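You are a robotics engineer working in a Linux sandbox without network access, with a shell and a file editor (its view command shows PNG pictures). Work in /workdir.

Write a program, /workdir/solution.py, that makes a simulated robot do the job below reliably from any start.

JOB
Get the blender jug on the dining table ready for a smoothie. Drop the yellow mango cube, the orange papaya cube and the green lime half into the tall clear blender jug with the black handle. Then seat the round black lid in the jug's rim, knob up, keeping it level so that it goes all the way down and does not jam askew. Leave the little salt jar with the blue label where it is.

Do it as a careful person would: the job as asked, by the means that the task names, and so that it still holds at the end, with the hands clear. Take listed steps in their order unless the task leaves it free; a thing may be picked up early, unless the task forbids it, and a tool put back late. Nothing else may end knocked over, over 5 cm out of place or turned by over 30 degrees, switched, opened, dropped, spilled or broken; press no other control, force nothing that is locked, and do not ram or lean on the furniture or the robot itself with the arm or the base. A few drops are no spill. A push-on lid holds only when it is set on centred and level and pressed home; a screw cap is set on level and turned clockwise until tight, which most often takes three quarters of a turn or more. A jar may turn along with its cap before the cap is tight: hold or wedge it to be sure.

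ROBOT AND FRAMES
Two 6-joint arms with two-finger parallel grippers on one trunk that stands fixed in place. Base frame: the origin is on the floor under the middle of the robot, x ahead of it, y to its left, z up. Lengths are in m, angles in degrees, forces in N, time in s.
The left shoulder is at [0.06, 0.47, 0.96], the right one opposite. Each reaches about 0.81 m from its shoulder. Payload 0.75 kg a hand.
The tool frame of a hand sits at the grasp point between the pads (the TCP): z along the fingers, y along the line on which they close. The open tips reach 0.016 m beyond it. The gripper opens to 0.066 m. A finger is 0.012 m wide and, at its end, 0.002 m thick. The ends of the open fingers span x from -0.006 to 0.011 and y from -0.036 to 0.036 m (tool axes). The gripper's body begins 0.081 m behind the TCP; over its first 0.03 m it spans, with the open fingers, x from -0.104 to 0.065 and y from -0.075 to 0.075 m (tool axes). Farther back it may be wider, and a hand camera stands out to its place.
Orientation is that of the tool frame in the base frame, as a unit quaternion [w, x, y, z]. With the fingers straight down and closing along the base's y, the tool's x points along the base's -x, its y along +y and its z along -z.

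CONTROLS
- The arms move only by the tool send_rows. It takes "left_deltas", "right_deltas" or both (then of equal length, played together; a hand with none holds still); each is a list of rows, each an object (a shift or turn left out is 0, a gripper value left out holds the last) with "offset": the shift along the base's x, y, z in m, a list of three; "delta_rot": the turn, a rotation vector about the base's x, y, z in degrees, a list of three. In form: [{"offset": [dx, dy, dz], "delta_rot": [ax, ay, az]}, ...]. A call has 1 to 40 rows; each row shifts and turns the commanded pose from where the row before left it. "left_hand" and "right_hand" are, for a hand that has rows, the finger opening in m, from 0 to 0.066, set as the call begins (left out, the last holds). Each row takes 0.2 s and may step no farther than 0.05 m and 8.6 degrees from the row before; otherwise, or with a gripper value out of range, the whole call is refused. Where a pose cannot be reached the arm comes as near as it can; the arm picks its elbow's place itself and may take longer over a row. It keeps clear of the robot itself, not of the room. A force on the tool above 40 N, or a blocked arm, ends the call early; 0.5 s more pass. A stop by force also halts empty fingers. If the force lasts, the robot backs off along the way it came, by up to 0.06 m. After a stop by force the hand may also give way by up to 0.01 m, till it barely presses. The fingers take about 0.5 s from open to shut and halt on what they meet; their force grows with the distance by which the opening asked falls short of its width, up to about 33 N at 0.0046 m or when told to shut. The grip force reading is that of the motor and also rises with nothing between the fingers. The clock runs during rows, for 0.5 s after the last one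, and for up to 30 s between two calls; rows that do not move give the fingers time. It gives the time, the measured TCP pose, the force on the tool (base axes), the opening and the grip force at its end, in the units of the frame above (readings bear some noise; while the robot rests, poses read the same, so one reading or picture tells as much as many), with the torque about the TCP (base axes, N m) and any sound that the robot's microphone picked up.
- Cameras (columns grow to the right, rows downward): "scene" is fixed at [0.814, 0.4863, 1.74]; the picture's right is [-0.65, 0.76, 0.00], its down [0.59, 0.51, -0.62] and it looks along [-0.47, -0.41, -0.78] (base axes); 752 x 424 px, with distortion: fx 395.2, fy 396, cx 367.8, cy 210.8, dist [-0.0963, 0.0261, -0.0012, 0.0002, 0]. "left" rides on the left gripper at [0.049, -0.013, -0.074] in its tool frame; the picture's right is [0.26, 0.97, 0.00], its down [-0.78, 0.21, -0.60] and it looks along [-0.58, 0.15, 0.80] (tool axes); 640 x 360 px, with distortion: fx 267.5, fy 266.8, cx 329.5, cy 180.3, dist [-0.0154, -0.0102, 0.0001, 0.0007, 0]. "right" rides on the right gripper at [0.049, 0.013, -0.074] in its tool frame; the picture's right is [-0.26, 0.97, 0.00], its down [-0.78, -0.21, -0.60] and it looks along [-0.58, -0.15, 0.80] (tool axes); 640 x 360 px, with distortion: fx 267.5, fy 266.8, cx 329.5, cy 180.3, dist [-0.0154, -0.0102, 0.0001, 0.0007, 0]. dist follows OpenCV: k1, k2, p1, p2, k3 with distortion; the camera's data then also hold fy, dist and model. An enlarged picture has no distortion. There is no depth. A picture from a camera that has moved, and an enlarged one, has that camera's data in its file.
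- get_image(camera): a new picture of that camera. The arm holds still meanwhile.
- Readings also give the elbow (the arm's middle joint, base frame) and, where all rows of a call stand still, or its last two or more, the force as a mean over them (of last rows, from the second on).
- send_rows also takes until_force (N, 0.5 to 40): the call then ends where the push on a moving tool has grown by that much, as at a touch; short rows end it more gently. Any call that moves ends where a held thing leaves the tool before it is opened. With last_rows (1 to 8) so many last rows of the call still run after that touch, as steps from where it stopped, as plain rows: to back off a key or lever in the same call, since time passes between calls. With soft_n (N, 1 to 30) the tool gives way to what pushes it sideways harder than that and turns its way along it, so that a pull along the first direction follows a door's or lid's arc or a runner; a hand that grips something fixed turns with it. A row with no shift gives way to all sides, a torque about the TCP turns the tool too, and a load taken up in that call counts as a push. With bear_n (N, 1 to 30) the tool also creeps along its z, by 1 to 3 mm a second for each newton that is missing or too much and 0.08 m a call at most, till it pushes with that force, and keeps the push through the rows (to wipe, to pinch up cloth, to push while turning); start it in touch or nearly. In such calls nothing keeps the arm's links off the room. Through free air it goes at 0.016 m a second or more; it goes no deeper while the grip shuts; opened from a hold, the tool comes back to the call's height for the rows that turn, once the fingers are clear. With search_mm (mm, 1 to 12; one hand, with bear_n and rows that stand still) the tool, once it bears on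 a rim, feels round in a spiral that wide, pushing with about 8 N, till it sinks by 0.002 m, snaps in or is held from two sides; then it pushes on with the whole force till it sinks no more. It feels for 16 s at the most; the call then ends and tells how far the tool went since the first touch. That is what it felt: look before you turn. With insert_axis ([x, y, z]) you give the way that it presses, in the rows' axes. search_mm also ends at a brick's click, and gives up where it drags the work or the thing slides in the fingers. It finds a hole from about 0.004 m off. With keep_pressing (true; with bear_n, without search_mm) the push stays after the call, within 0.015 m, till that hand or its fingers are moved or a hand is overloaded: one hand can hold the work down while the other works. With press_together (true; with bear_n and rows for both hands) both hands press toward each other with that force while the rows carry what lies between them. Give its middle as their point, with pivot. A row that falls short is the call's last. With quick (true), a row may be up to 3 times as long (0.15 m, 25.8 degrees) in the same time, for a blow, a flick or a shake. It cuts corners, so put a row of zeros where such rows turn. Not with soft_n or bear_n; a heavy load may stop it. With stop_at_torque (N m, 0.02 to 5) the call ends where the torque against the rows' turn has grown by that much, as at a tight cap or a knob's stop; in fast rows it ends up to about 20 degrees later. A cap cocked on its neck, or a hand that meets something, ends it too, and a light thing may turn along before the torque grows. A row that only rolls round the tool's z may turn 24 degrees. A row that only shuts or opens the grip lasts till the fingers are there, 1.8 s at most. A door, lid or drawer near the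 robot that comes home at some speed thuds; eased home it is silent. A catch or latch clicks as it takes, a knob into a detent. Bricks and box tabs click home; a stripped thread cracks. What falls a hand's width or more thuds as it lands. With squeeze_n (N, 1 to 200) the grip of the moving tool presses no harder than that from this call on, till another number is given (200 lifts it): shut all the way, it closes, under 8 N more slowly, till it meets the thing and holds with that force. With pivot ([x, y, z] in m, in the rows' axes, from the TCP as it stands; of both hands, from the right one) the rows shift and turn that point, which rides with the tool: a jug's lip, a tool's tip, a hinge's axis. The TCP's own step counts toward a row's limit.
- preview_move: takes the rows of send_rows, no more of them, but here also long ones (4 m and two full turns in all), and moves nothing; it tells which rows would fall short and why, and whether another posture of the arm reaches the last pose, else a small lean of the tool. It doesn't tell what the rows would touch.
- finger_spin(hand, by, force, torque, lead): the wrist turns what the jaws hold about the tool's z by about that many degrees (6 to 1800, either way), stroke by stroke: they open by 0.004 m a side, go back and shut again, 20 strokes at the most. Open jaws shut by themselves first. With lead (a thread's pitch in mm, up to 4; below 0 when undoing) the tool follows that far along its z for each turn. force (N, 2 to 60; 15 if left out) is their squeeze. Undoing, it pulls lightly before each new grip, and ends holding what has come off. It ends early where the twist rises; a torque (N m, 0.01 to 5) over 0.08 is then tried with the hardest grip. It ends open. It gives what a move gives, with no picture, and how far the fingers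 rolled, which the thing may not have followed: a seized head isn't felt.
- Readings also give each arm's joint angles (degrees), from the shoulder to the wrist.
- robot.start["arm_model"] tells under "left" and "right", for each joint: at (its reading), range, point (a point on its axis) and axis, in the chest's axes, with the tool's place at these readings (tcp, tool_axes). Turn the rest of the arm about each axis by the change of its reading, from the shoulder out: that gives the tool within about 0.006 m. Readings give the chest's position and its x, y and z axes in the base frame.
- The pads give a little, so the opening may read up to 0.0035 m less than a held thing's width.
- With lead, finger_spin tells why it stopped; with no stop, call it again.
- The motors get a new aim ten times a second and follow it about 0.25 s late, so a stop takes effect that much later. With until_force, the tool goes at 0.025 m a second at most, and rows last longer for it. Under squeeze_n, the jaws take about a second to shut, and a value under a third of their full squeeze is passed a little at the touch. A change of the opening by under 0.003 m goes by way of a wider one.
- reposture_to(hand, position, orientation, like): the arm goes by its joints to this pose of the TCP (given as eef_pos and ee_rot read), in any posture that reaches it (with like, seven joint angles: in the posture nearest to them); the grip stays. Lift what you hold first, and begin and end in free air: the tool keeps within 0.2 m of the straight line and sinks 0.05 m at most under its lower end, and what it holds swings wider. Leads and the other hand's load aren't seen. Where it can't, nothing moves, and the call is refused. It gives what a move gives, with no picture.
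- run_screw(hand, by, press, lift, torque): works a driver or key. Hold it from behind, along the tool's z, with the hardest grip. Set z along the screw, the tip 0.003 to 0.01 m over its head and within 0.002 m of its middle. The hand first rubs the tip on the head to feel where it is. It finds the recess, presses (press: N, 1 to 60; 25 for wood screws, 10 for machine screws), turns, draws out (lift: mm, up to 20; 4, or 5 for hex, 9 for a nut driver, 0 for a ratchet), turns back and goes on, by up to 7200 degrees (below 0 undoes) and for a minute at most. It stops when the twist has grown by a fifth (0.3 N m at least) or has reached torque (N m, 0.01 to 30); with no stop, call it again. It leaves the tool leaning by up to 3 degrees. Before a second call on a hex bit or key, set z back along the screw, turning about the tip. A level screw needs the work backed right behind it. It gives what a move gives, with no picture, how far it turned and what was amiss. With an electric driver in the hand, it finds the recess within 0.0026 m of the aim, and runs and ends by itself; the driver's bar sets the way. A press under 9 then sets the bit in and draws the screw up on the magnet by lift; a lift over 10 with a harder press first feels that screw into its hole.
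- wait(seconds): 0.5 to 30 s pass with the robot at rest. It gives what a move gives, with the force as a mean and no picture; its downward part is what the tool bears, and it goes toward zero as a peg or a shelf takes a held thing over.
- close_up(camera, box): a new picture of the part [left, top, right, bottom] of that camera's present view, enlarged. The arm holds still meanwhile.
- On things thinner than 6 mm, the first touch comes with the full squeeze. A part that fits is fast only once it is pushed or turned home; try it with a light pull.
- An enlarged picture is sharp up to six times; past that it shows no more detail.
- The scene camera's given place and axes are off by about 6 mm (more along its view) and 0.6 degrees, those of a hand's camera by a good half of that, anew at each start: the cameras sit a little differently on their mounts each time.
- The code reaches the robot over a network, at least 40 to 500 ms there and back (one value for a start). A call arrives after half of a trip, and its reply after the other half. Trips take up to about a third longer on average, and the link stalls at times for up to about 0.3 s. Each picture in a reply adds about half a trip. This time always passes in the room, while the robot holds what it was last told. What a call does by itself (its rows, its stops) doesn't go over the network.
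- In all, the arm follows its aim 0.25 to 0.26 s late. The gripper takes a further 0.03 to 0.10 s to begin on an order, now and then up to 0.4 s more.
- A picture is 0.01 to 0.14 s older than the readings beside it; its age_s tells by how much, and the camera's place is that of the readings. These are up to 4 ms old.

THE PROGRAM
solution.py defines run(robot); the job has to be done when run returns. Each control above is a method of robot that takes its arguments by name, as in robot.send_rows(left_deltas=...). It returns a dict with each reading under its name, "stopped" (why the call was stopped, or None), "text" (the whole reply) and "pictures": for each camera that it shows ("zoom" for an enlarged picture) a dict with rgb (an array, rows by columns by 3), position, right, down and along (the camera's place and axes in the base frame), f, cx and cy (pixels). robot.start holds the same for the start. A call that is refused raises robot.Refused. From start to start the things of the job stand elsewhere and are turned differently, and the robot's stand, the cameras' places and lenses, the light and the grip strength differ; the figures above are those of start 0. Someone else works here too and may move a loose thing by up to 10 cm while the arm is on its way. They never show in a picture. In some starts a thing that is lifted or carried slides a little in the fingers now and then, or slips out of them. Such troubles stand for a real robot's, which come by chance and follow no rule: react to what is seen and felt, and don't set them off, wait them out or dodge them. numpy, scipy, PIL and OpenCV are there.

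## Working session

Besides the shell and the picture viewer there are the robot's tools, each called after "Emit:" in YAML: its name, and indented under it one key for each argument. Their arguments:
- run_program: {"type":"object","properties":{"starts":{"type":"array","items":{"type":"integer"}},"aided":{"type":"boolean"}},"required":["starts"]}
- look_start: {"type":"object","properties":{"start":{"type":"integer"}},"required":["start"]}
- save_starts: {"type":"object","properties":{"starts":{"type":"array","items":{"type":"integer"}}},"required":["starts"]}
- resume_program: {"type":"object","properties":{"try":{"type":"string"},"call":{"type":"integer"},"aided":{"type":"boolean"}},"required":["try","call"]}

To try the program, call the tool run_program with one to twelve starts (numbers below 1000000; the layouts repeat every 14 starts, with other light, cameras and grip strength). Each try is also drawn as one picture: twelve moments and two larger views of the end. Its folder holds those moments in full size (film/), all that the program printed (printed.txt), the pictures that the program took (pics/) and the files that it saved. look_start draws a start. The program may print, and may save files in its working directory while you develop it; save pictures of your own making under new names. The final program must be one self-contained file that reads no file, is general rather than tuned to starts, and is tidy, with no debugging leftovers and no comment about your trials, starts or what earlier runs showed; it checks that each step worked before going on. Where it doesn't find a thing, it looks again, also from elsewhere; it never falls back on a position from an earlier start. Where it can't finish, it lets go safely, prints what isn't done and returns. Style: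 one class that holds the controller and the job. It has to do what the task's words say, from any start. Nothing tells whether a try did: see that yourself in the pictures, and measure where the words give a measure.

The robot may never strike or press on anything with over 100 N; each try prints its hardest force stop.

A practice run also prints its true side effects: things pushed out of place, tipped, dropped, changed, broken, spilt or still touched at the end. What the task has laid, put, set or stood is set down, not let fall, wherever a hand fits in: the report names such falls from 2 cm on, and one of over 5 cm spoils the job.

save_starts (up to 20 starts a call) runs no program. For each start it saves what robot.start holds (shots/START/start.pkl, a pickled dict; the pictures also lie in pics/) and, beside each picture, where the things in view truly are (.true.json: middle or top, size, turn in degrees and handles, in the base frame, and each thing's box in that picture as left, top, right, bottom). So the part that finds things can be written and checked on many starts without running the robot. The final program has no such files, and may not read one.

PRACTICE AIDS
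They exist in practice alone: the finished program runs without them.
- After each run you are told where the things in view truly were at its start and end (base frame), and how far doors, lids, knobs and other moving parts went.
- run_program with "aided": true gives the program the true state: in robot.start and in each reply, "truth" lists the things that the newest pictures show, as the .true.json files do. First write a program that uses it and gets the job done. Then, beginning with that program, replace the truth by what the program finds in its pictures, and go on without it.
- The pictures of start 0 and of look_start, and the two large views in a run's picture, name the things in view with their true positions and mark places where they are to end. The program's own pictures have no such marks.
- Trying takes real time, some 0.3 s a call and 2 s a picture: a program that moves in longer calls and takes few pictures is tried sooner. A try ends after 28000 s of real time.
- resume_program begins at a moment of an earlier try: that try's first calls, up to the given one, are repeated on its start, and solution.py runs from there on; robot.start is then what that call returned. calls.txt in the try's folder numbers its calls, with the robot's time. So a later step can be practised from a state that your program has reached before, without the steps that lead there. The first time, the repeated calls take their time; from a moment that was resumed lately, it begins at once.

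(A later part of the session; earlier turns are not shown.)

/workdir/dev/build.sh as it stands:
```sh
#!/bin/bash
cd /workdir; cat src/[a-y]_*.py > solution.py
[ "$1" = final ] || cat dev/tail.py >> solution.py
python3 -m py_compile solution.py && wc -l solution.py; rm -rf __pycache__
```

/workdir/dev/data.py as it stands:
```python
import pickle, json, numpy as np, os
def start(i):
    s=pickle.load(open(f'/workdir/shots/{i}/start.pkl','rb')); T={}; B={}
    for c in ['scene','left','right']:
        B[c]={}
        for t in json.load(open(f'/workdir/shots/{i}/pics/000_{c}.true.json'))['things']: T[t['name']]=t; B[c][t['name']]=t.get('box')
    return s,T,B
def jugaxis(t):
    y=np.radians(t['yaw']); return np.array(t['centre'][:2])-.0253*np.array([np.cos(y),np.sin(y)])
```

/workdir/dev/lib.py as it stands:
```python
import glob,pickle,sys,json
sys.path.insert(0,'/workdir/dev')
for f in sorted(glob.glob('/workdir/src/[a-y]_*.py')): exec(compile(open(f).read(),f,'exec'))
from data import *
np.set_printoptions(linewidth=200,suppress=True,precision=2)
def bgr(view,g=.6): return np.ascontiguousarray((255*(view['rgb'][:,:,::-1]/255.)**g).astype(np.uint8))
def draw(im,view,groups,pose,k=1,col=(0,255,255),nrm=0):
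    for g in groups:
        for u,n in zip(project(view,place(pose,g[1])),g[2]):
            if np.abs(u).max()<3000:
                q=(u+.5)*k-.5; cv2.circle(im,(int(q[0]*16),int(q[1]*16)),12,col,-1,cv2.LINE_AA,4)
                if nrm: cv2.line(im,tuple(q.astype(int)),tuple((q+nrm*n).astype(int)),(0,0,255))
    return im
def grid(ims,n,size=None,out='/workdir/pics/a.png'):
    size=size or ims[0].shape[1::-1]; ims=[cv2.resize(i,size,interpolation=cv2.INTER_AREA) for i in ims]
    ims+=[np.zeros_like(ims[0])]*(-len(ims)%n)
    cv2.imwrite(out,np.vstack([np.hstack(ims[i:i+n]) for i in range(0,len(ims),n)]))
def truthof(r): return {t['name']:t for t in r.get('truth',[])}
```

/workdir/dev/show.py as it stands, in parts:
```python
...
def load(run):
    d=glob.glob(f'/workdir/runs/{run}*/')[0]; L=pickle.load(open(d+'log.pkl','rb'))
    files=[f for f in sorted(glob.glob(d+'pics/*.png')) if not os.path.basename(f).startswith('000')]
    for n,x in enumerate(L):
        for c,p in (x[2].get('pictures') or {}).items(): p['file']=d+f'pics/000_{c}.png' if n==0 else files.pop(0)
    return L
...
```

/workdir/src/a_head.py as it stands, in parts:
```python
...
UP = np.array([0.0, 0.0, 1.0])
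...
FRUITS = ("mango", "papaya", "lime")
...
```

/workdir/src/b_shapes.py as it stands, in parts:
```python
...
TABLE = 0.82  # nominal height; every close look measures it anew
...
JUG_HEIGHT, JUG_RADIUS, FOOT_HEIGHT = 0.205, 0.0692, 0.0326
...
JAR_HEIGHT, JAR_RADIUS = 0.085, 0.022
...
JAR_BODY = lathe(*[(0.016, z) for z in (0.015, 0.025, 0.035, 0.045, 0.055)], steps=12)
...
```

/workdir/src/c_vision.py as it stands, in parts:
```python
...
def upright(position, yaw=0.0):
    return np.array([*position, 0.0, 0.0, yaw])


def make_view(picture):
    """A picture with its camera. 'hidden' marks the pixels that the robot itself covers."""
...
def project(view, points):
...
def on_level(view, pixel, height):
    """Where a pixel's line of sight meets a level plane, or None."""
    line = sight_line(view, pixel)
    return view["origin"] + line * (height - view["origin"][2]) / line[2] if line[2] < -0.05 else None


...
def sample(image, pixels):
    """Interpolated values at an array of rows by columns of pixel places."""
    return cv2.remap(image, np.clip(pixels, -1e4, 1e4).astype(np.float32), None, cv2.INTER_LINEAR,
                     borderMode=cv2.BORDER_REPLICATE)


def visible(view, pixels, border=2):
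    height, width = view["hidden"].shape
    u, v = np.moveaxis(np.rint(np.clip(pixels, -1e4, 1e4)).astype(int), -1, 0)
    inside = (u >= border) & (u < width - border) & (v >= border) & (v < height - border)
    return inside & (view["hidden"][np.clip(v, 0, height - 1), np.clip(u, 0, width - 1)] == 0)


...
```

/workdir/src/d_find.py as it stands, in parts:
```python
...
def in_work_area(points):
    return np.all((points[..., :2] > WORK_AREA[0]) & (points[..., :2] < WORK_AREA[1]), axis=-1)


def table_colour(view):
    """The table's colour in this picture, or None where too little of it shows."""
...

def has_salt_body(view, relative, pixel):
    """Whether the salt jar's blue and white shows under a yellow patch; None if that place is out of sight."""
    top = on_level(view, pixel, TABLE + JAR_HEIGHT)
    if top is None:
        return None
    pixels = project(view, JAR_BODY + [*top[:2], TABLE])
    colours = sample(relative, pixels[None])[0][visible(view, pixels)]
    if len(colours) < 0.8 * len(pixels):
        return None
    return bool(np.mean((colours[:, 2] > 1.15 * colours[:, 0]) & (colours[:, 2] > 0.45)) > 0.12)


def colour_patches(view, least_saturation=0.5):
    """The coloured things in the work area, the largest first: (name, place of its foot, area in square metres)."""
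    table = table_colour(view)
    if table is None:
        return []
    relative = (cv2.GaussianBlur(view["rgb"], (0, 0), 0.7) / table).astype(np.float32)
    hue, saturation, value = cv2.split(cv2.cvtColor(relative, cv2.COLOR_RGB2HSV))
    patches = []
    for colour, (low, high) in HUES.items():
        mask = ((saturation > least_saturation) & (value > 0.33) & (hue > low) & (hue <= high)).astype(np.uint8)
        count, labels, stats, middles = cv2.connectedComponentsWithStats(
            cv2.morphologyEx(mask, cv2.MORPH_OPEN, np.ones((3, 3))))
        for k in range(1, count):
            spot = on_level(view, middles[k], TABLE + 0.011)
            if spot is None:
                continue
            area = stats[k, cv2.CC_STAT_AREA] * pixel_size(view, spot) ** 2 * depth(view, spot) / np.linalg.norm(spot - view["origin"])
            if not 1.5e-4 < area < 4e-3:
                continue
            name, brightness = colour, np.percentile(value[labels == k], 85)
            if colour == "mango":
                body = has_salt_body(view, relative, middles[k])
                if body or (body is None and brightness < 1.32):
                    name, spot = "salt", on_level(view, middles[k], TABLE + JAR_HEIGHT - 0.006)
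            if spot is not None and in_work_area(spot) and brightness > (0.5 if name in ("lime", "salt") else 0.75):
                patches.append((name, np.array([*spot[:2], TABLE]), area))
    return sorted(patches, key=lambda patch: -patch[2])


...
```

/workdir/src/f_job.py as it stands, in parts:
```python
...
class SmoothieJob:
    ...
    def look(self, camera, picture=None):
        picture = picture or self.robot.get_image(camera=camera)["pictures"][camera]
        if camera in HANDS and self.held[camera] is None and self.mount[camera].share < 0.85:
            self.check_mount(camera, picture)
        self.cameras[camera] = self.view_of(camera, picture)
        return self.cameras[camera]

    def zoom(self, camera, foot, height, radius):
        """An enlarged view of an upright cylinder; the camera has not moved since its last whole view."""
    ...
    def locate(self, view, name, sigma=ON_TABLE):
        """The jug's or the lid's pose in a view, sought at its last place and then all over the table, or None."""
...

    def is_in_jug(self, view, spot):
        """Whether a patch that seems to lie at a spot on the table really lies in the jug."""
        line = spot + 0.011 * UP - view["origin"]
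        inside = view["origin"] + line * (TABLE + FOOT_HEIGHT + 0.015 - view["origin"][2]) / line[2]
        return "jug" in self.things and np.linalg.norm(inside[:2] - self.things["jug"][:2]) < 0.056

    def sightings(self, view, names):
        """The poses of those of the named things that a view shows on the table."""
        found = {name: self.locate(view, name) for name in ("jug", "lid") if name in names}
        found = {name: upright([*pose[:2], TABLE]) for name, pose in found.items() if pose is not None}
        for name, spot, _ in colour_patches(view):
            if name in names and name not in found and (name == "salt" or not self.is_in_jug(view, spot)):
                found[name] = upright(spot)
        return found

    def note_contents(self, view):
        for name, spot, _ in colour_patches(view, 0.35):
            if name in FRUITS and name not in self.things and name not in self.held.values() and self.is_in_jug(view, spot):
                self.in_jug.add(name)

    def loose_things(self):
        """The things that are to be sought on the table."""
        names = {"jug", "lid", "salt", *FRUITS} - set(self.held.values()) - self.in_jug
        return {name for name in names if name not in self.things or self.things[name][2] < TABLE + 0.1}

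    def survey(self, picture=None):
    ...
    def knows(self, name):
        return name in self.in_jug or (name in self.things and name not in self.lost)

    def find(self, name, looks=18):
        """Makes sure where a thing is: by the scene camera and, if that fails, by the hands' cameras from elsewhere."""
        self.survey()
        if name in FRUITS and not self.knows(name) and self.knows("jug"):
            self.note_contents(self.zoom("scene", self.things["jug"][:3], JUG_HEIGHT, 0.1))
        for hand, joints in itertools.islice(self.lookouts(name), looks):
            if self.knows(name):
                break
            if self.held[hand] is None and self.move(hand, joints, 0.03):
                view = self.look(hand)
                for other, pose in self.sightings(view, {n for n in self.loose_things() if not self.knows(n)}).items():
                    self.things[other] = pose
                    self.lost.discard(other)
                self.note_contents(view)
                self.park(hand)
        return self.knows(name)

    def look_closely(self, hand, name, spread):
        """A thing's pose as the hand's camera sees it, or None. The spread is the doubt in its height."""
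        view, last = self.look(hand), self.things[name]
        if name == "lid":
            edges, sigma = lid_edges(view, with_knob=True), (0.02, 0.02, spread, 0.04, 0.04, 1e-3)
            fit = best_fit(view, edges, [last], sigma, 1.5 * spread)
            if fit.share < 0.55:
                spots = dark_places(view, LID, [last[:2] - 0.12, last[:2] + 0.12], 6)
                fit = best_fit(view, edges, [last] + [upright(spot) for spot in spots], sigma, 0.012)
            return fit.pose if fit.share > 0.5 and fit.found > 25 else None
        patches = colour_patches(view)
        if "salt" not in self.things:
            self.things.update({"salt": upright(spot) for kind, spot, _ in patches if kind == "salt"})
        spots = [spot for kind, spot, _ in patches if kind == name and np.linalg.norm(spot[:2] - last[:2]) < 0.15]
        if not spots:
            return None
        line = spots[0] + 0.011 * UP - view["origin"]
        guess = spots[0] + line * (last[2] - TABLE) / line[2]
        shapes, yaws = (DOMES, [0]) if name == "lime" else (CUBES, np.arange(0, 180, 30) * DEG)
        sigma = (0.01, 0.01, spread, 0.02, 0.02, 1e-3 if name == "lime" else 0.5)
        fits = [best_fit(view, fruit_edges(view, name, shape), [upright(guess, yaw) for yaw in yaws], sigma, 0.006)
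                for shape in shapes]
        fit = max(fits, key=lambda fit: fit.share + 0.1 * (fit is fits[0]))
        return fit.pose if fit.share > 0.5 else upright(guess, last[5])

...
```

View /workdir/pics/a.png

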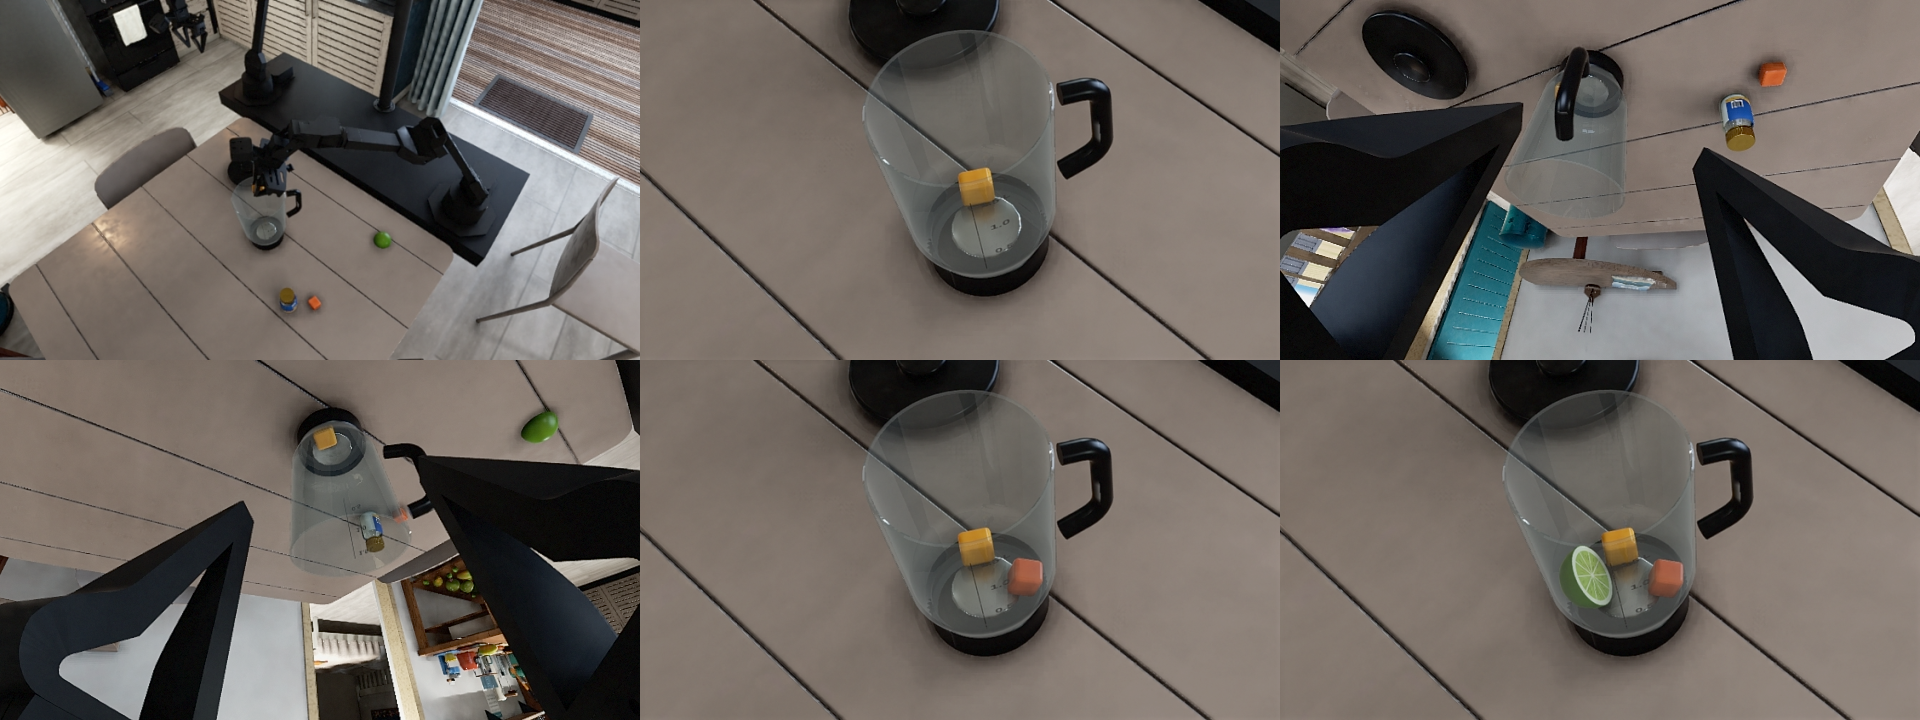

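```bash
cd /workdir/dev; cat > t10.py <<'E'
from lib import *
def V(run,n):
    d=glob.glob(f'/workdir/runs/{run}*/')[0]+'pics/'+n
    j=json.load(open(d+'.json')) if os.path.exists(d+'.json') else json.load(open(d[:d.rindex('/')]+'/000_scene.json'))
    return make_view(dict(j,rgb=cv2.imread(d+'.png')[:,:,::-1]))
for n,pts in (('028_zoom',[(395,218)]),('034_right',[(326,78),(373,183),(402,155),(373,165)]),('118_zoom',[(400,218),(455,257),(368,250),(345,270),(400,120),(400,290)])):
    v=V('009',n); print(n,[(p[0],p[1][:2].round(3),int(p[2]*1e6)) for p in colour_patches(v,.35)])
    hsv=cv2.cvtColor((cv2.GaussianBlur(v['rgb'],(0,0),2)/table_colour(v)).astype(np.float32),cv2.COLOR_RGB2HSV)
    print([hsv[y,x] for x,y in pts])
E
python3 t10.py
```

```text
028_zoom [('salt', array([0.52, 0.04]), 928)]
[array([39.21,  0.7 ,  1.37], dtype=float32)]
034_right [('salt', array([0.65, 0.23]), 1307), ('lime', array([0.34, 0.32]), 1270), ('mango', array([0.53, 0.03]), 857), ('papaya', array([0.61, 0.29]), 218)]
[array([39.73,  0.7 ,  1.25], dtype=float32), array([47.85,  0.6 ,  0.53], dtype=float32), array([13.75,  0.42,  1.2 ], dtype=float32), array([210.69,   0.48,   1.28], dtype=float32)]
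118_zoom [('salt', array([0.51, 0.04]), 905), ('papaya', array([0.49, 0.06]), 739), ('lime', array([0.54, 0.  ]), 436), ('lime', array([ 0.52, -0.01]), 175)]
[array([40.42,  0.75,  1.3 ], dtype=float32), array([15.92,  0.63,  1.35], dtype=float32), array([119.32,   0.22,   1.61], dtype=float32), array([110.43,   0.43,   0.65], dtype=float32), array([180.08,   0.07,   0.85], dtype=float32), array([189.28,   0.16,   0.8 ], dtype=float32)]
```

```bash
cd /workdir; python3 - <<'E'
def edit(f,*pairs):
    s=open(f).read()
    for a,b in pairs:
        assert s.count(a)==1,(s.count(a),a)
        s=s.replace(a,b)
    open(f,'w').write(s)
open('dev/ed.py','w').write('''def edit(f,*pairs):
    f='/workdir/'+f; s=open(f).read()
    for a,b in pairs:
        assert s.count(a)==1,(s.count(a),a)
        s=s.replace(a,b)
    open(f,'w').write(s)
''')
edit('src/d_find.py',
('''    return bool(np.mean((colours[:, 2] > 1.15 * colours[:, 0]) & (colours[:, 2] > 0.45)) > 0.12)
''','''    red, _, blue = colours.T
    return bool(np.mean((blue > 1.5 * red) & (blue > 0.5) | (blue > red) & (blue > 1.45)) > 0.15)
'''),
('''    """The coloured things in the work area, the largest first: (name, place of its foot, area in square metres)."""''',
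'''    """The names and middles of the coloured things in the work area, the largest first."""'''),
('''        mask = ((saturation > least_saturation) & (value > 0.33) & (hue > low) & (hue <= high)).astype(np.uint8)
''','''        vivid = (saturation > least_saturation) & (value > 0.33)
        if colour == "lime":  # its cut side is pale
            vivid |= (saturation > 0.17) & (value > 1.25)
        mask = (vivid & (hue > low) & (hue <= high)).astype(np.uint8)
'''),
('''                patches.append((name, np.array([*spot[:2], TABLE]), area))
    return sorted(patches, key=lambda patch: -patch[2])
''','''                patches.append((area, name, spot))
    return [patch[1:] for patch in sorted(patches, key=lambda patch: -patch[0])]


def standing(point, yaw=0.0):
    """The pose of a thing that stands on the table under a point."""
    return upright([*point[:2], TABLE], yaw)


def is_in_jug(view, point, jug):
    """Whether the line of sight through a point passes the bottom of the jug's inside."""
    line = point - view["origin"]
    inside = view["origin"] + line * (jug[2] + FOOT_HEIGHT + 0.015 - view["origin"][2]) / line[2]
    return np.linalg.norm(inside[:2] - jug[:2]) < 0.058
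'''))
s=open('src/f_job.py').read()
a=s.index('    def is_in_jug('); b=s.index('    def loose_things')
s=s[:a]+'''    def sightings(self, view, names):
        """The poses of those of the named things that a view shows on the table. Notes the fruit that it shows in the jug."""
        found = {name: self.locate(view, name) for name in {"jug", "lid"} & {"jug", *names}}
        jug = self.things.get("jug") if found["jug"] is None else found["jug"]
        found = {name: standing(pose) for name, pose in found.items() if pose is not None and name in names}
        for name, middle in colour_patches(view):
            if name in names and name not in found and (jug is None or not is_in_jug(view, middle, jug)):
                found[name] = standing(middle)
        if jug is not None:
            self.note_contents(view, jug, names - set(found))
        return found

    def note_contents(self, view, jug, names):
        for name, middle in colour_patches(view, 0.35):
            if name in FRUITS and name in names and not self.knows(name) and is_in_jug(view, middle, jug):
                self.in_jug.add(name)
                self.things.pop(name, None)

'''+s[b:]
open('src/f_job.py','w').write(s)
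edit('src/f_job.py',
('''            self.note_contents(self.zoom("scene", self.things["jug"][:3], JUG_HEIGHT, 0.1))''','''            self.note_contents(self.zoom("scene", self.things["jug"][:3], JUG_HEIGHT, 0.1), self.things["jug"], {name})'''),
('''                view = self.look(hand)
                for other, pose in self.sightings(view, {n for n in self.loose_things() if not self.knows(n)}).items():
                    self.things[other] = pose
                    self.lost.discard(other)
                self.note_contents(view)
''','''                found = self.sightings(self.look(hand), {other for other in self.loose_things() if not self.knows(other)})
                self.things.update(found)
                self.lost -= set(found)
'''),
('''{"salt": upright(spot) for kind, spot, _ in patches if kind == "salt"}''','''{kind: standing(middle) for kind, middle in patches if kind == "salt"}'''),
('''        spots = [spot for kind, spot, _ in patches if kind == name and np.linalg.norm(spot[:2] - last[:2]) < 0.15]
        if not spots:
            return None
        line = spots[0] + 0.011 * UP - view["origin"]
        guess = spots[0] + line * (last[2] - TABLE) / line[2]
''','''        middles = [middle for kind, middle in patches if kind == name and np.linalg.norm(middle[:2] - last[:2]) < 0.15]
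        if not middles:
            return None
        line = middles[0] - view["origin"]
        guess = standing(middles[0])[:3] + line * (last[2] - TABLE) / line[2]
'''))
E
cat > dev/t4.py <<'E'
from lib import *
import collections
C=collections.Counter()
for i in range(80):
    s,T,B=start(i)
    for cam in ('scene','left','right'):
        v=make_view(s['pictures'][cam])
        for n,p in colour_patches(v):
            name='other'; c=project(v,p)
            for nm,b in B[cam].items():
                if b and 'blender' not in nm and b[0]<=c[0]<=b[2] and b[1]<=c[1]<=b[3] and (name=='other' or n in nm): name=nm
            C[cam,n,name]+=1
            if n not in name and (n,name)!=('salt','other'): print(i,cam,n,name,c,p)
print(sorted(C.items()))
E
cd dev; python3 t4.py; sed -i 's/(p\[0\],p\[1\]\[:2\].round(3),int(p\[2\]\*1e6))/(p[0],p[1][:2].round(3))/' t10.py; python3 t10.py | grep -v float32
```

```text
8 scene mango other [542.38 399.52] [0.63 0.32 0.83]
23 scene mango other [486.81 376.44] [0.63 0.27 0.83]
38 scene mango other [512.13 371.7 ] [0.62 0.26 0.83]
42 scene mango other [563.12 259.47] [0.64 0.33 0.83]
55 right lime other [626.1   49.59] [ 0.42 -0.07  0.83]
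55 right lime other [460.05 225.16] [ 0.72 -0.3   0.83]
55 right lime other [409.18 256.65] [ 0.8  -0.41  0.83]
55 right lime other [448.28 258.04] [ 0.83 -0.32  0.83]
55 right lime other [402.88 267.3 ] [ 0.84 -0.43  0.83]
74 scene mango other [481.94 220.05] [0.63 0.31 0.83]
78 scene mango other [581.41 370.41] [0.63 0.32 0.83]
[(('left', 'lime', 'lime half'), 72), (('left', 'mango', 'mango chunk'), 76), (('left', 'papaya', 'papaya chunk'), 73), (('left', 'salt', 'other'), 67), (('right', 'lime', 'other'), 5), (('scene', 'lime', 'lime half'), 80), (('scene', 'mango', 'mango chunk'), 80), (('scene', 'mango', 'other'), 6), (('scene', 'papaya', 'papaya chunk'), 80), (('scene', 'salt', 'other'), 64)]
028_zoom [('mango', array([0.49, 0.  ]))]
034_right [('salt', array([0.65, 0.23])), ('lime', array([0.34, 0.32])), ('mango', array([0.53, 0.03])), ('papaya', array([0.61, 0.29]))]
118_zoom [('mango', array([0.49, 0.  ])), ('lime', array([0.53, 0.01])), ('papaya', array([0.49, 0.06])), ('lime', array([0.54, 0.  ]))]
```

```bash
cd /workdir/dev; python3 - <<'E'
from ed import edit
s=open('../src/d_find.py').read()
a=s.index('def has_salt_body'); b=s.index('def colour_patches')
s=s[:a]+'''def is_salt_cap(view, relative, pixel, brightness):
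    """Whether a yellow patch is the salt jar's cap: that is duller than the mango, and has blue and white under it."""
    top = on_level(view, pixel, TABLE + JAR_HEIGHT)
    if top is None:
        return False
    pixels = project(view, JAR_BODY + [*top[:2], TABLE])
    red, _, blue = sample(relative, pixels[None])[0].T
    shown = visible(view, pixels)
    label = shown & ((blue > 1.5 * red) & (blue > 0.5) | (blue > red) & (blue > 1.45))
    bluish = ~shown | (blue > 1.15 * red) & (blue > 0.45)
    return label.mean() > 0.15 or (bluish.mean() > 0.12 and brightness < 1.33)


'''+s[b:]
open('../src/d_find.py','w').write(s)
edit('src/d_find.py',
('''            if colour == "mango":
                body = has_salt_body(view, relative, middles[k])
                if body or (body is None and brightness < 1.32):
                    name, spot = "salt", on_level(view, middles[k], TABLE + JAR_HEIGHT - 0.006)
            if spot is not None and in_work_area(spot) and brightness''','''            if colour == "mango" and is_salt_cap(view, relative, middles[k], brightness):
                name, spot = "salt", on_level(view, middles[k], TABLE + JAR_HEIGHT - 0.006)
            if in_work_area(spot) and brightness'''),
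('''            if not 1.5e-4 < area < 4e-3:
''','''            if not 1.5e-4 < area < 4e-3 or np.mean(saturation[labels == k] > least_saturation) < 0.05:
'''))
edit('src/f_job.py',
('''            if name in FRUITS and name in names and not self.knows(name) and is_in_jug(view, middle, jug):''',
'''            name = "mango" if name == "salt" else name  # the glass can pass for the salt jar's body
            if name in names and not self.knows(name) and is_in_jug(view, middle, jug):'''))
E
python3 t4.py;  ./build.sh
```

```text
[(('left', 'lime', 'lime half'), 72), (('left', 'mango', 'mango chunk'), 76), (('left', 'papaya', 'papaya chunk'), 73), (('left', 'salt', 'other'), 67), (('scene', 'lime', 'lime half'), 80), (('scene', 'mango', 'mango chunk'), 80), (('scene', 'papaya', 'papaya chunk'), 80), (('scene', 'salt', 'other'), 75)]
1320 solution.py
```

Emit:
run_program:
  starts: [0,7]
  aided: true

```text
start 0: the program ran to its end; ended at 171 s after 113 calls; force stops 0; side effects: none; picture: runs/010_start0/film.png
truly, at the start (base frame, m): mango chunk middle [0.358, 0.138, 0.831], turned 4.0 degrees; blender jug middle [0.504, 0.065, 0.923], turned 151.0 degrees; papaya chunk middle [0.594, 0.301, 0.831], turned 77.0 degrees; lime half middle [0.313, 0.333, 0.833], turned 150.0 degrees; blender lid middle [0.39, -0.173, 0.839], turned -135.0 degrees
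truly, at the end (base frame, m): mango chunk middle [0.542, 0.082, 0.859], turned 63.0 degrees; blender jug middle [0.504, 0.065, 0.923], turned 151.0 degrees; papaya chunk middle [0.499, 0.072, 0.857], turned 56.0 degrees; lime half middle [0.534, 0.037, 0.864], turned 144.0 degrees; blender lid middle [0.524, 0.053, 1.032], turned -114.0 degrees
ool (-0.0 1.2 -2.1) vs true (3.4 -0.2 -4.2) lean/yaw (0.1 0.4 74.8) share 0.92
[ 36 t 52.9] grip papaya -> True width 0.0287
   .. call 40 heard thud
[ 40 t 60.5] release l at (530.8 58.9 1066.6) tilt 32 jug est (4.9 1.1 0.0) shift (7.7 3.9 -10.9)
[ 46 t 69.2] look_closely l lime tilt 1 in tool (1.5 -1.4 118.3) vs true (-3.7 3.8 -2.9) lean/yaw (0.0 0.0 0.0) share 0.92
[ 50 t 73.6] look_closely l lime tilt 1 in tool (-0.9 0.8 39.7) vs true (-0.6 3.8 -0.7) lean/yaw (0.0 0.0 0.0) share 0.92
[ 52 t 76.4] look_closely l lime tilt 0 in tool (-1.0 -0.1 -1.7) vs true (0.8 3.4 0.3) lean/yaw (0.1 0.1 0.0) share 0.91
[ 54 t 80.5] grip lime -> True width 0.0496
[ 60 t 92.7] release l at (520.1 60.2 1073.9) tilt 30 jug est (-2.6 3.6 0.0) shift (0.2 6.1 -10.9)
[ 67 t106.5] look_closely l lid tilt 43 in tool (2.7 8.4 121.0) vs true (2.3 9.9 -7.9) lean/yaw (1.5 -0.6 0.0) share 0.89
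[ 69 t109.3] look_closely l lid tilt 39 in tool (-2.3 -0.6 40.3) vs true (2.8 9.2 -5.7) lean/yaw (1.5 -0.7 0.0) share 0.83
[ 72 t114.0] look_closely l lid tilt 39 in tool (-1.8 0.6 -0.6) vs true (3.5 8.4 -4.4) lean/yaw (1.7 -0.5 0.0) share 0.85
[ 74 t117.1] grip lid -> True width 0.0492
[ 82 t130.8] post_watcher scene (2.9 9.8 -1.1) (0.5 -0.1) right (11.2 -11.1 1.1) (-0.6 -0.7) 0.91/224 0.91/223
[ 86 t138.1] measure_lid (5.0 1.4 53.9)(0.2 -1.6) TRUE (1.9 0.3 53.5) tilt 0 | s (4.0 3.2 55.5)(-0.3 0.6) 0.93/84 0.89/143 | r (5.0 -0.9 55.0)(0.9 -2.7) 0.76/91 0.90/179
[ 93 t145.4] measure_lid (-1.8 -0.7 18.7)(-0.8 1.9) TRUE (-2.1 -0.7 19.5) tilt 2 | s (-0.6 1.9 22.5)(-0.7 2.3) 0.93/83 0.86/102 | r (-2.2 -1.4 19.2)(-0.5 1.9) 0.94/102 0.86/150
[100 t151.6] measure_lid (0.8 0.1 20.1)(-0.2 -0.1) TRUE (-0.1 -0.7 21.5) tilt 0 | s (2.1 3.1 24.5)(0.0 0.3) 0.93/84 0.89/104 | r (0.0 -0.8 20.8)(0.0 -0.1) 0.94/101 0.89/156
[103 t155.3] measure_lid (-0.1 0.7 -0.6)(-0.3 -0.2) TRUE (-1.1 0.3 0.5) tilt 1 | s (0.9 2.9 2.7)(-0.3 0.1) 0.93/83 0.86/89 | r (-1.0 -0.1 0.2)(0.1 -0.2) 0.93/99 0.88/120
[106 t157.1] measure_lid (-0.2 0.6 -0.8)(-0.3 -0.1) TRUE (-1.1 0.3 0.5) tilt 0 | s (0.9 2.9 2.7)(-0.3 0.3) 0.93/83 0.85/88 | r (-1.0 -0.1 -0.1)(0.1 -0.1) 0.93/99 0.88/122
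[107 t158.6] press_lid_home -> True
[108 t160.1] release l at (521.9 62.0 1053.7) tilt 40 jug est (0.1 5.8 -3.1) shift (6.2 11.4 -10.9)
[112 t166.1] measure_lid (-0.8 0.7 -1.4)(-0.3 0.1) TRUE (-2.1 0.3 -0.5) tilt 0 | s (0.1 2.3 1.1)(-0.4 0.3) 0.92/115 0.85/88 | r (-0.6 0.8 -1.5)(-0.0 -0.0) 0.96/127 0.89/122
The lid is seated.
pictures 49 calls 113 time 170.5

start 7: the program ran to its end; ended at 168 s after 125 calls; force stops 0; side effects: none; picture: runs/010_start7/film.png
truly, at the start (base frame, m): mango chunk middle [0.387, 0.042, 0.831], turned -136.0 degrees; blender jug middle [0.595, -0.005, 0.923], turned 98.0 degrees; papaya chunk middle [0.606, 0.314, 0.831], turned -27.0 degrees; lime half middle [0.295, 0.272, 0.833], turned -129.0 degrees; blender lid middle [0.406, -0.207, 0.839], turned 79.0 degrees
truly, at the end (base frame, m): mango chunk middle [0.604, 0.005, 0.858], turned -12.0 degrees; blender jug middle [0.595, -0.005, 0.923], turned 98.0 degrees; papaya chunk middle [0.61, -0.062, 0.86], turned 122.0 degrees; lime half middle [0.623, -0.028, 0.874], turned -163.0 degrees; blender lid middle [0.6, -0.028, 1.032], turned 81.0 degrees
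losely l lime tilt 0 in tool (1.0 1.5 126.1) vs true (4.4 8.9 -4.5) lean/yaw (0.0 0.0 0.0) share 0.92
[ 55 t 74.7] look_closely l lime tilt 0 in tool (-2.7 -4.6 36.9) vs true (2.3 4.4 -1.7) lean/yaw (0.0 0.1 -0.0) share 0.92
[ 57 t 75.9] look_closely l lime tilt 0 in tool (0.0 -0.4 38.7) vs true (2.8 4.5 -1.2) lean/yaw (0.0 0.1 0.0) share 0.91
[ 59 t 78.5] look_closely l lime tilt 1 in tool (0.4 -1.6 -0.2) vs true (2.0 2.7 -1.1) lean/yaw (0.1 0.2 0.0) share 0.80
[ 61 t 82.6] grip lime -> True width 0.049
   .. call 68 heard thud
[ 68 t 94.8] release l at (598.6 -20.2 1070.6) tilt 60 jug est (2.6 7.0 0.0) shift (9.5 -4.7 -5.6)
[ 74 t106.2] look_closely r lid tilt 57 in tool (1.9 -14.5 128.4) vs true (17.6 -2.5 -6.0) lean/yaw (-1.3 3.3 0.0) share 0.76
[ 78 t111.2] look_closely r lid tilt 57 in tool (5.3 1.5 27.3) vs true (5.5 -9.3 -2.0) lean/yaw (-0.4 0.4 0.0) share 0.68
[ 81 t113.5] look_closely r lid tilt 57 in tool (0.9 1.4 38.8) vs true (3.9 -9.5 -2.2) lean/yaw (-0.4 -0.7 0.0) share 0.75
[ 84 t117.5] look_closely r lid tilt 57 in tool (-2.2 -2.2 1.8) vs true (7.4 -8.0 -1.4) lean/yaw (-1.2 1.8 0.0) share 0.68
[ 86 t121.5] grip lid -> True width 0.0499
[ 93 t129.6] post_watcher scene (5.9 -7.1 -1.8) (-0.2 0.1) left (1.5 11.1 -4.3) (2.7 -0.8) 0.86/168 0.84/207
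[ 98 t137.4] measure_lid (1.7 -3.4 50.6)(-0.7 -0.9) TRUE (1.5 -0.9 51.5) tilt 1 | s (2.8 -2.1 48.4)(0.7 -0.9) 0.90/47 0.83/115 | l (-3.3 0.6 53.0)(-1.4 -0.5) 0.81/88 0.82/164
[105 t143.9] measure_lid (1.6 0.9 19.6)(0.2 -0.4) TRUE (1.5 2.1 20.5) tilt 0 | s (1.0 0.2 20.4)(1.3 -0.4) 0.90/44 0.86/87 | l (-0.1 2.2 20.9)(-0.5 -0.3) 0.93/99 0.79/141
[112 t149.2] measure_lid (0.6 -0.7 19.8)(0.2 -0.2) TRUE (0.5 1.1 20.5) tilt 0 | s (0.2 -0.9 19.7)(1.2 -0.3) 0.90/45 0.86/86 | l (-0.8 0.5 21.0)(-0.5 -0.1) 0.89/94 0.80/143
[115 t152.6] measure_lid (0.9 0.2 -1.6)(-0.1 -0.4) TRUE (0.5 1.1 -0.5) tilt 0 | s (0.2 -0.1 -1.1)(1.0 -0.5) 0.90/44 0.88/78 | l (1.2 0.1 -1.4)(-0.7 -0.5) 0.93/98 0.78/107
[118 t154.1] measure_lid (1.5 0.7 -1.6)(-0.1 -0.3) TRUE (0.5 2.1 -0.5) tilt 0 | s (1.2 1.0 -2.1)(1.0 -0.5) 0.90/43 0.87/76 | l (1.8 0.6 -1.4)(-0.8 -0.4) 0.94/98 0.75/104
[119 t155.5] press_lid_home -> True
[120 t157.1] release r at (597.0 -39.5 1053.6) tilt 58 jug est (5.3 -5.6 -1.2) shift (11.6 -18.7 -5.6)
[124 t163.7] measure_lid (1.5 1.3 -1.4)(-0.0 -0.3) TRUE (1.5 2.1 -0.5) tilt 0 | s (0.4 -0.5 1.2)(0.5 0.2) 0.93/116 0.88/92 | l (2.2 1.0 -1.5)(-0.6 -0.6) 0.95/127 0.78/108
The lid is seated.
pictures 53 calls 125 time 167.8
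```

View /workdir/runs/010_start7/film.png

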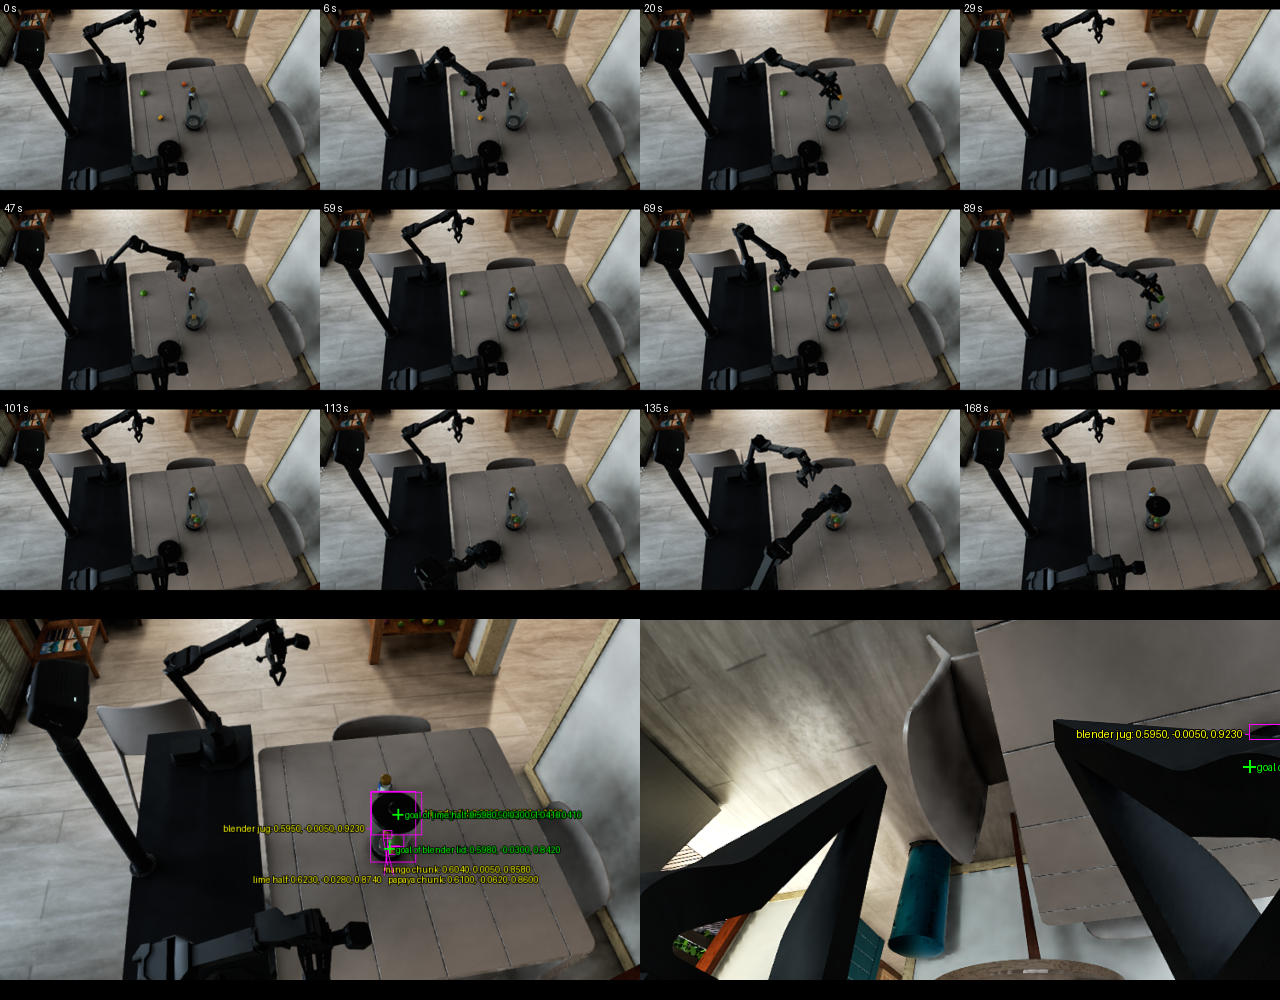

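```bash
cd /workdir; ls runs/010_start7; head -22 runs/010_start7/printed.txt | cut -c1-200
```

```text
calls.txt
film
film.png
pics
printed.txt
solution.py
[  2 t  0.0] survey lime(-8.1 7.6 0.0) lid(-4.4 10.6 0.5) papaya(-7.9 12.9 0.0) salt(633.0 211.4 820.0) jug(-6.6 11.9 0.0) mango(-5.3 11.2 0.0) shift (0.0 0.0 -5.6) h2
[  7 t  6.5] look_closely l mango tilt 1 in tool (-7.1 -7.5 112.1) vs true (2.4 5.7 1.8) lean/yaw (-0.0 0.0 42.1) share 0.92
[  9 t  9.8] look_closely l mango tilt 0 in tool (-2.8 -2.2 42.4) vs true (1.4 3.4 -1.9) lean/yaw (-0.1 -0.2 40.6) share 0.89
[ 11 t 11.8] look_closely l mango tilt 0 in tool (-0.7 -2.7 1.2) vs true (1.2 2.0 -2.6) lean/yaw (0.0 -0.2 40.4) share 0.88
[ 13 t 16.5] grip mango -> True width 0.0275
   .. call 17 heard thud
[ 17 t 23.2] release l at (595.5 -24.9 1073.2) tilt 60 jug est (-0.6 1.9 0.0) shift (6.2 -9.7 -5.6)
[ 23 t 33.4] look_closely l papaya tilt 19 in tool (-6.4 -0.5 116.7) vs true (1.6 3.1 -4.5) lean/yaw (0.1 0.1 -29.8) share 0.92
[ 27 t 38.1] look_closely l papaya tilt 10 in tool (2.3 -2.1 41.5) vs true (-0.3 1.1 -4.2) lean/yaw (0.0 0.0 -29.7) share 0.86
[ 30 t 41.4] look_closely l papaya tilt 10 in tool (-2.3 -0.9 0.2) vs true (0.8 -0.6 -3.8) lean/yaw (0.1 0.0 -29.9) share 0.85
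[ 32 t 46.9] grip papaya -> True width 0.0239
[ 35 t 52.3] survey  LOST {'salt'}
   .. call 36 heard thud
[ 36 t 53.7] release l at (597.6 -27.0 1070.8) tilt 62 jug est (1.4 -2.1 0.0) shift (8.4 -13.7 -5.6)
[ 42 t 63.9] look_closely l lime tilt 2 in tool (-3.3 12.5 115.5) vs true (5.3 7.3 -4.5) lean/yaw (0.0 0.0 0.0) share 0.92
[ 44 t 65.7] look_closely l lime NOT SEEN 0.29 19
[ 48 t 68.5] look_closely l lime NOT SEEN 0.92 79
[ 51 t 70.7] look_closely l lime tilt 0 in tool (1.0 1.5 126.1) vs true (4.4 8.9 -4.5) lean/yaw (0.0 0.0 0.0) share 0.92
[ 55 t 74.7] look_closely l lime tilt 0 in tool (-2.7 -4.6 36.9) vs true (2.3 4.4 -1.7) lean/yaw (0.0 0.1 -0.0) share 0.92
[ 57 t 75.9] look_closely l lime tilt 0 in tool (0.0 -0.4 38.7) vs true (2.8 4.5 -1.2) lean/yaw (0.0 0.1 0.0) share 0.91
[ 59 t 78.5] look_closely l lime tilt 1 in tool (0.4 -1.6 -0.2) vs true (2.0 2.7 -1.1) lean/yaw (0.1 0.2 0.0) share 0.80
[ 61 t 82.6] grip lime -> True width 0.049
```

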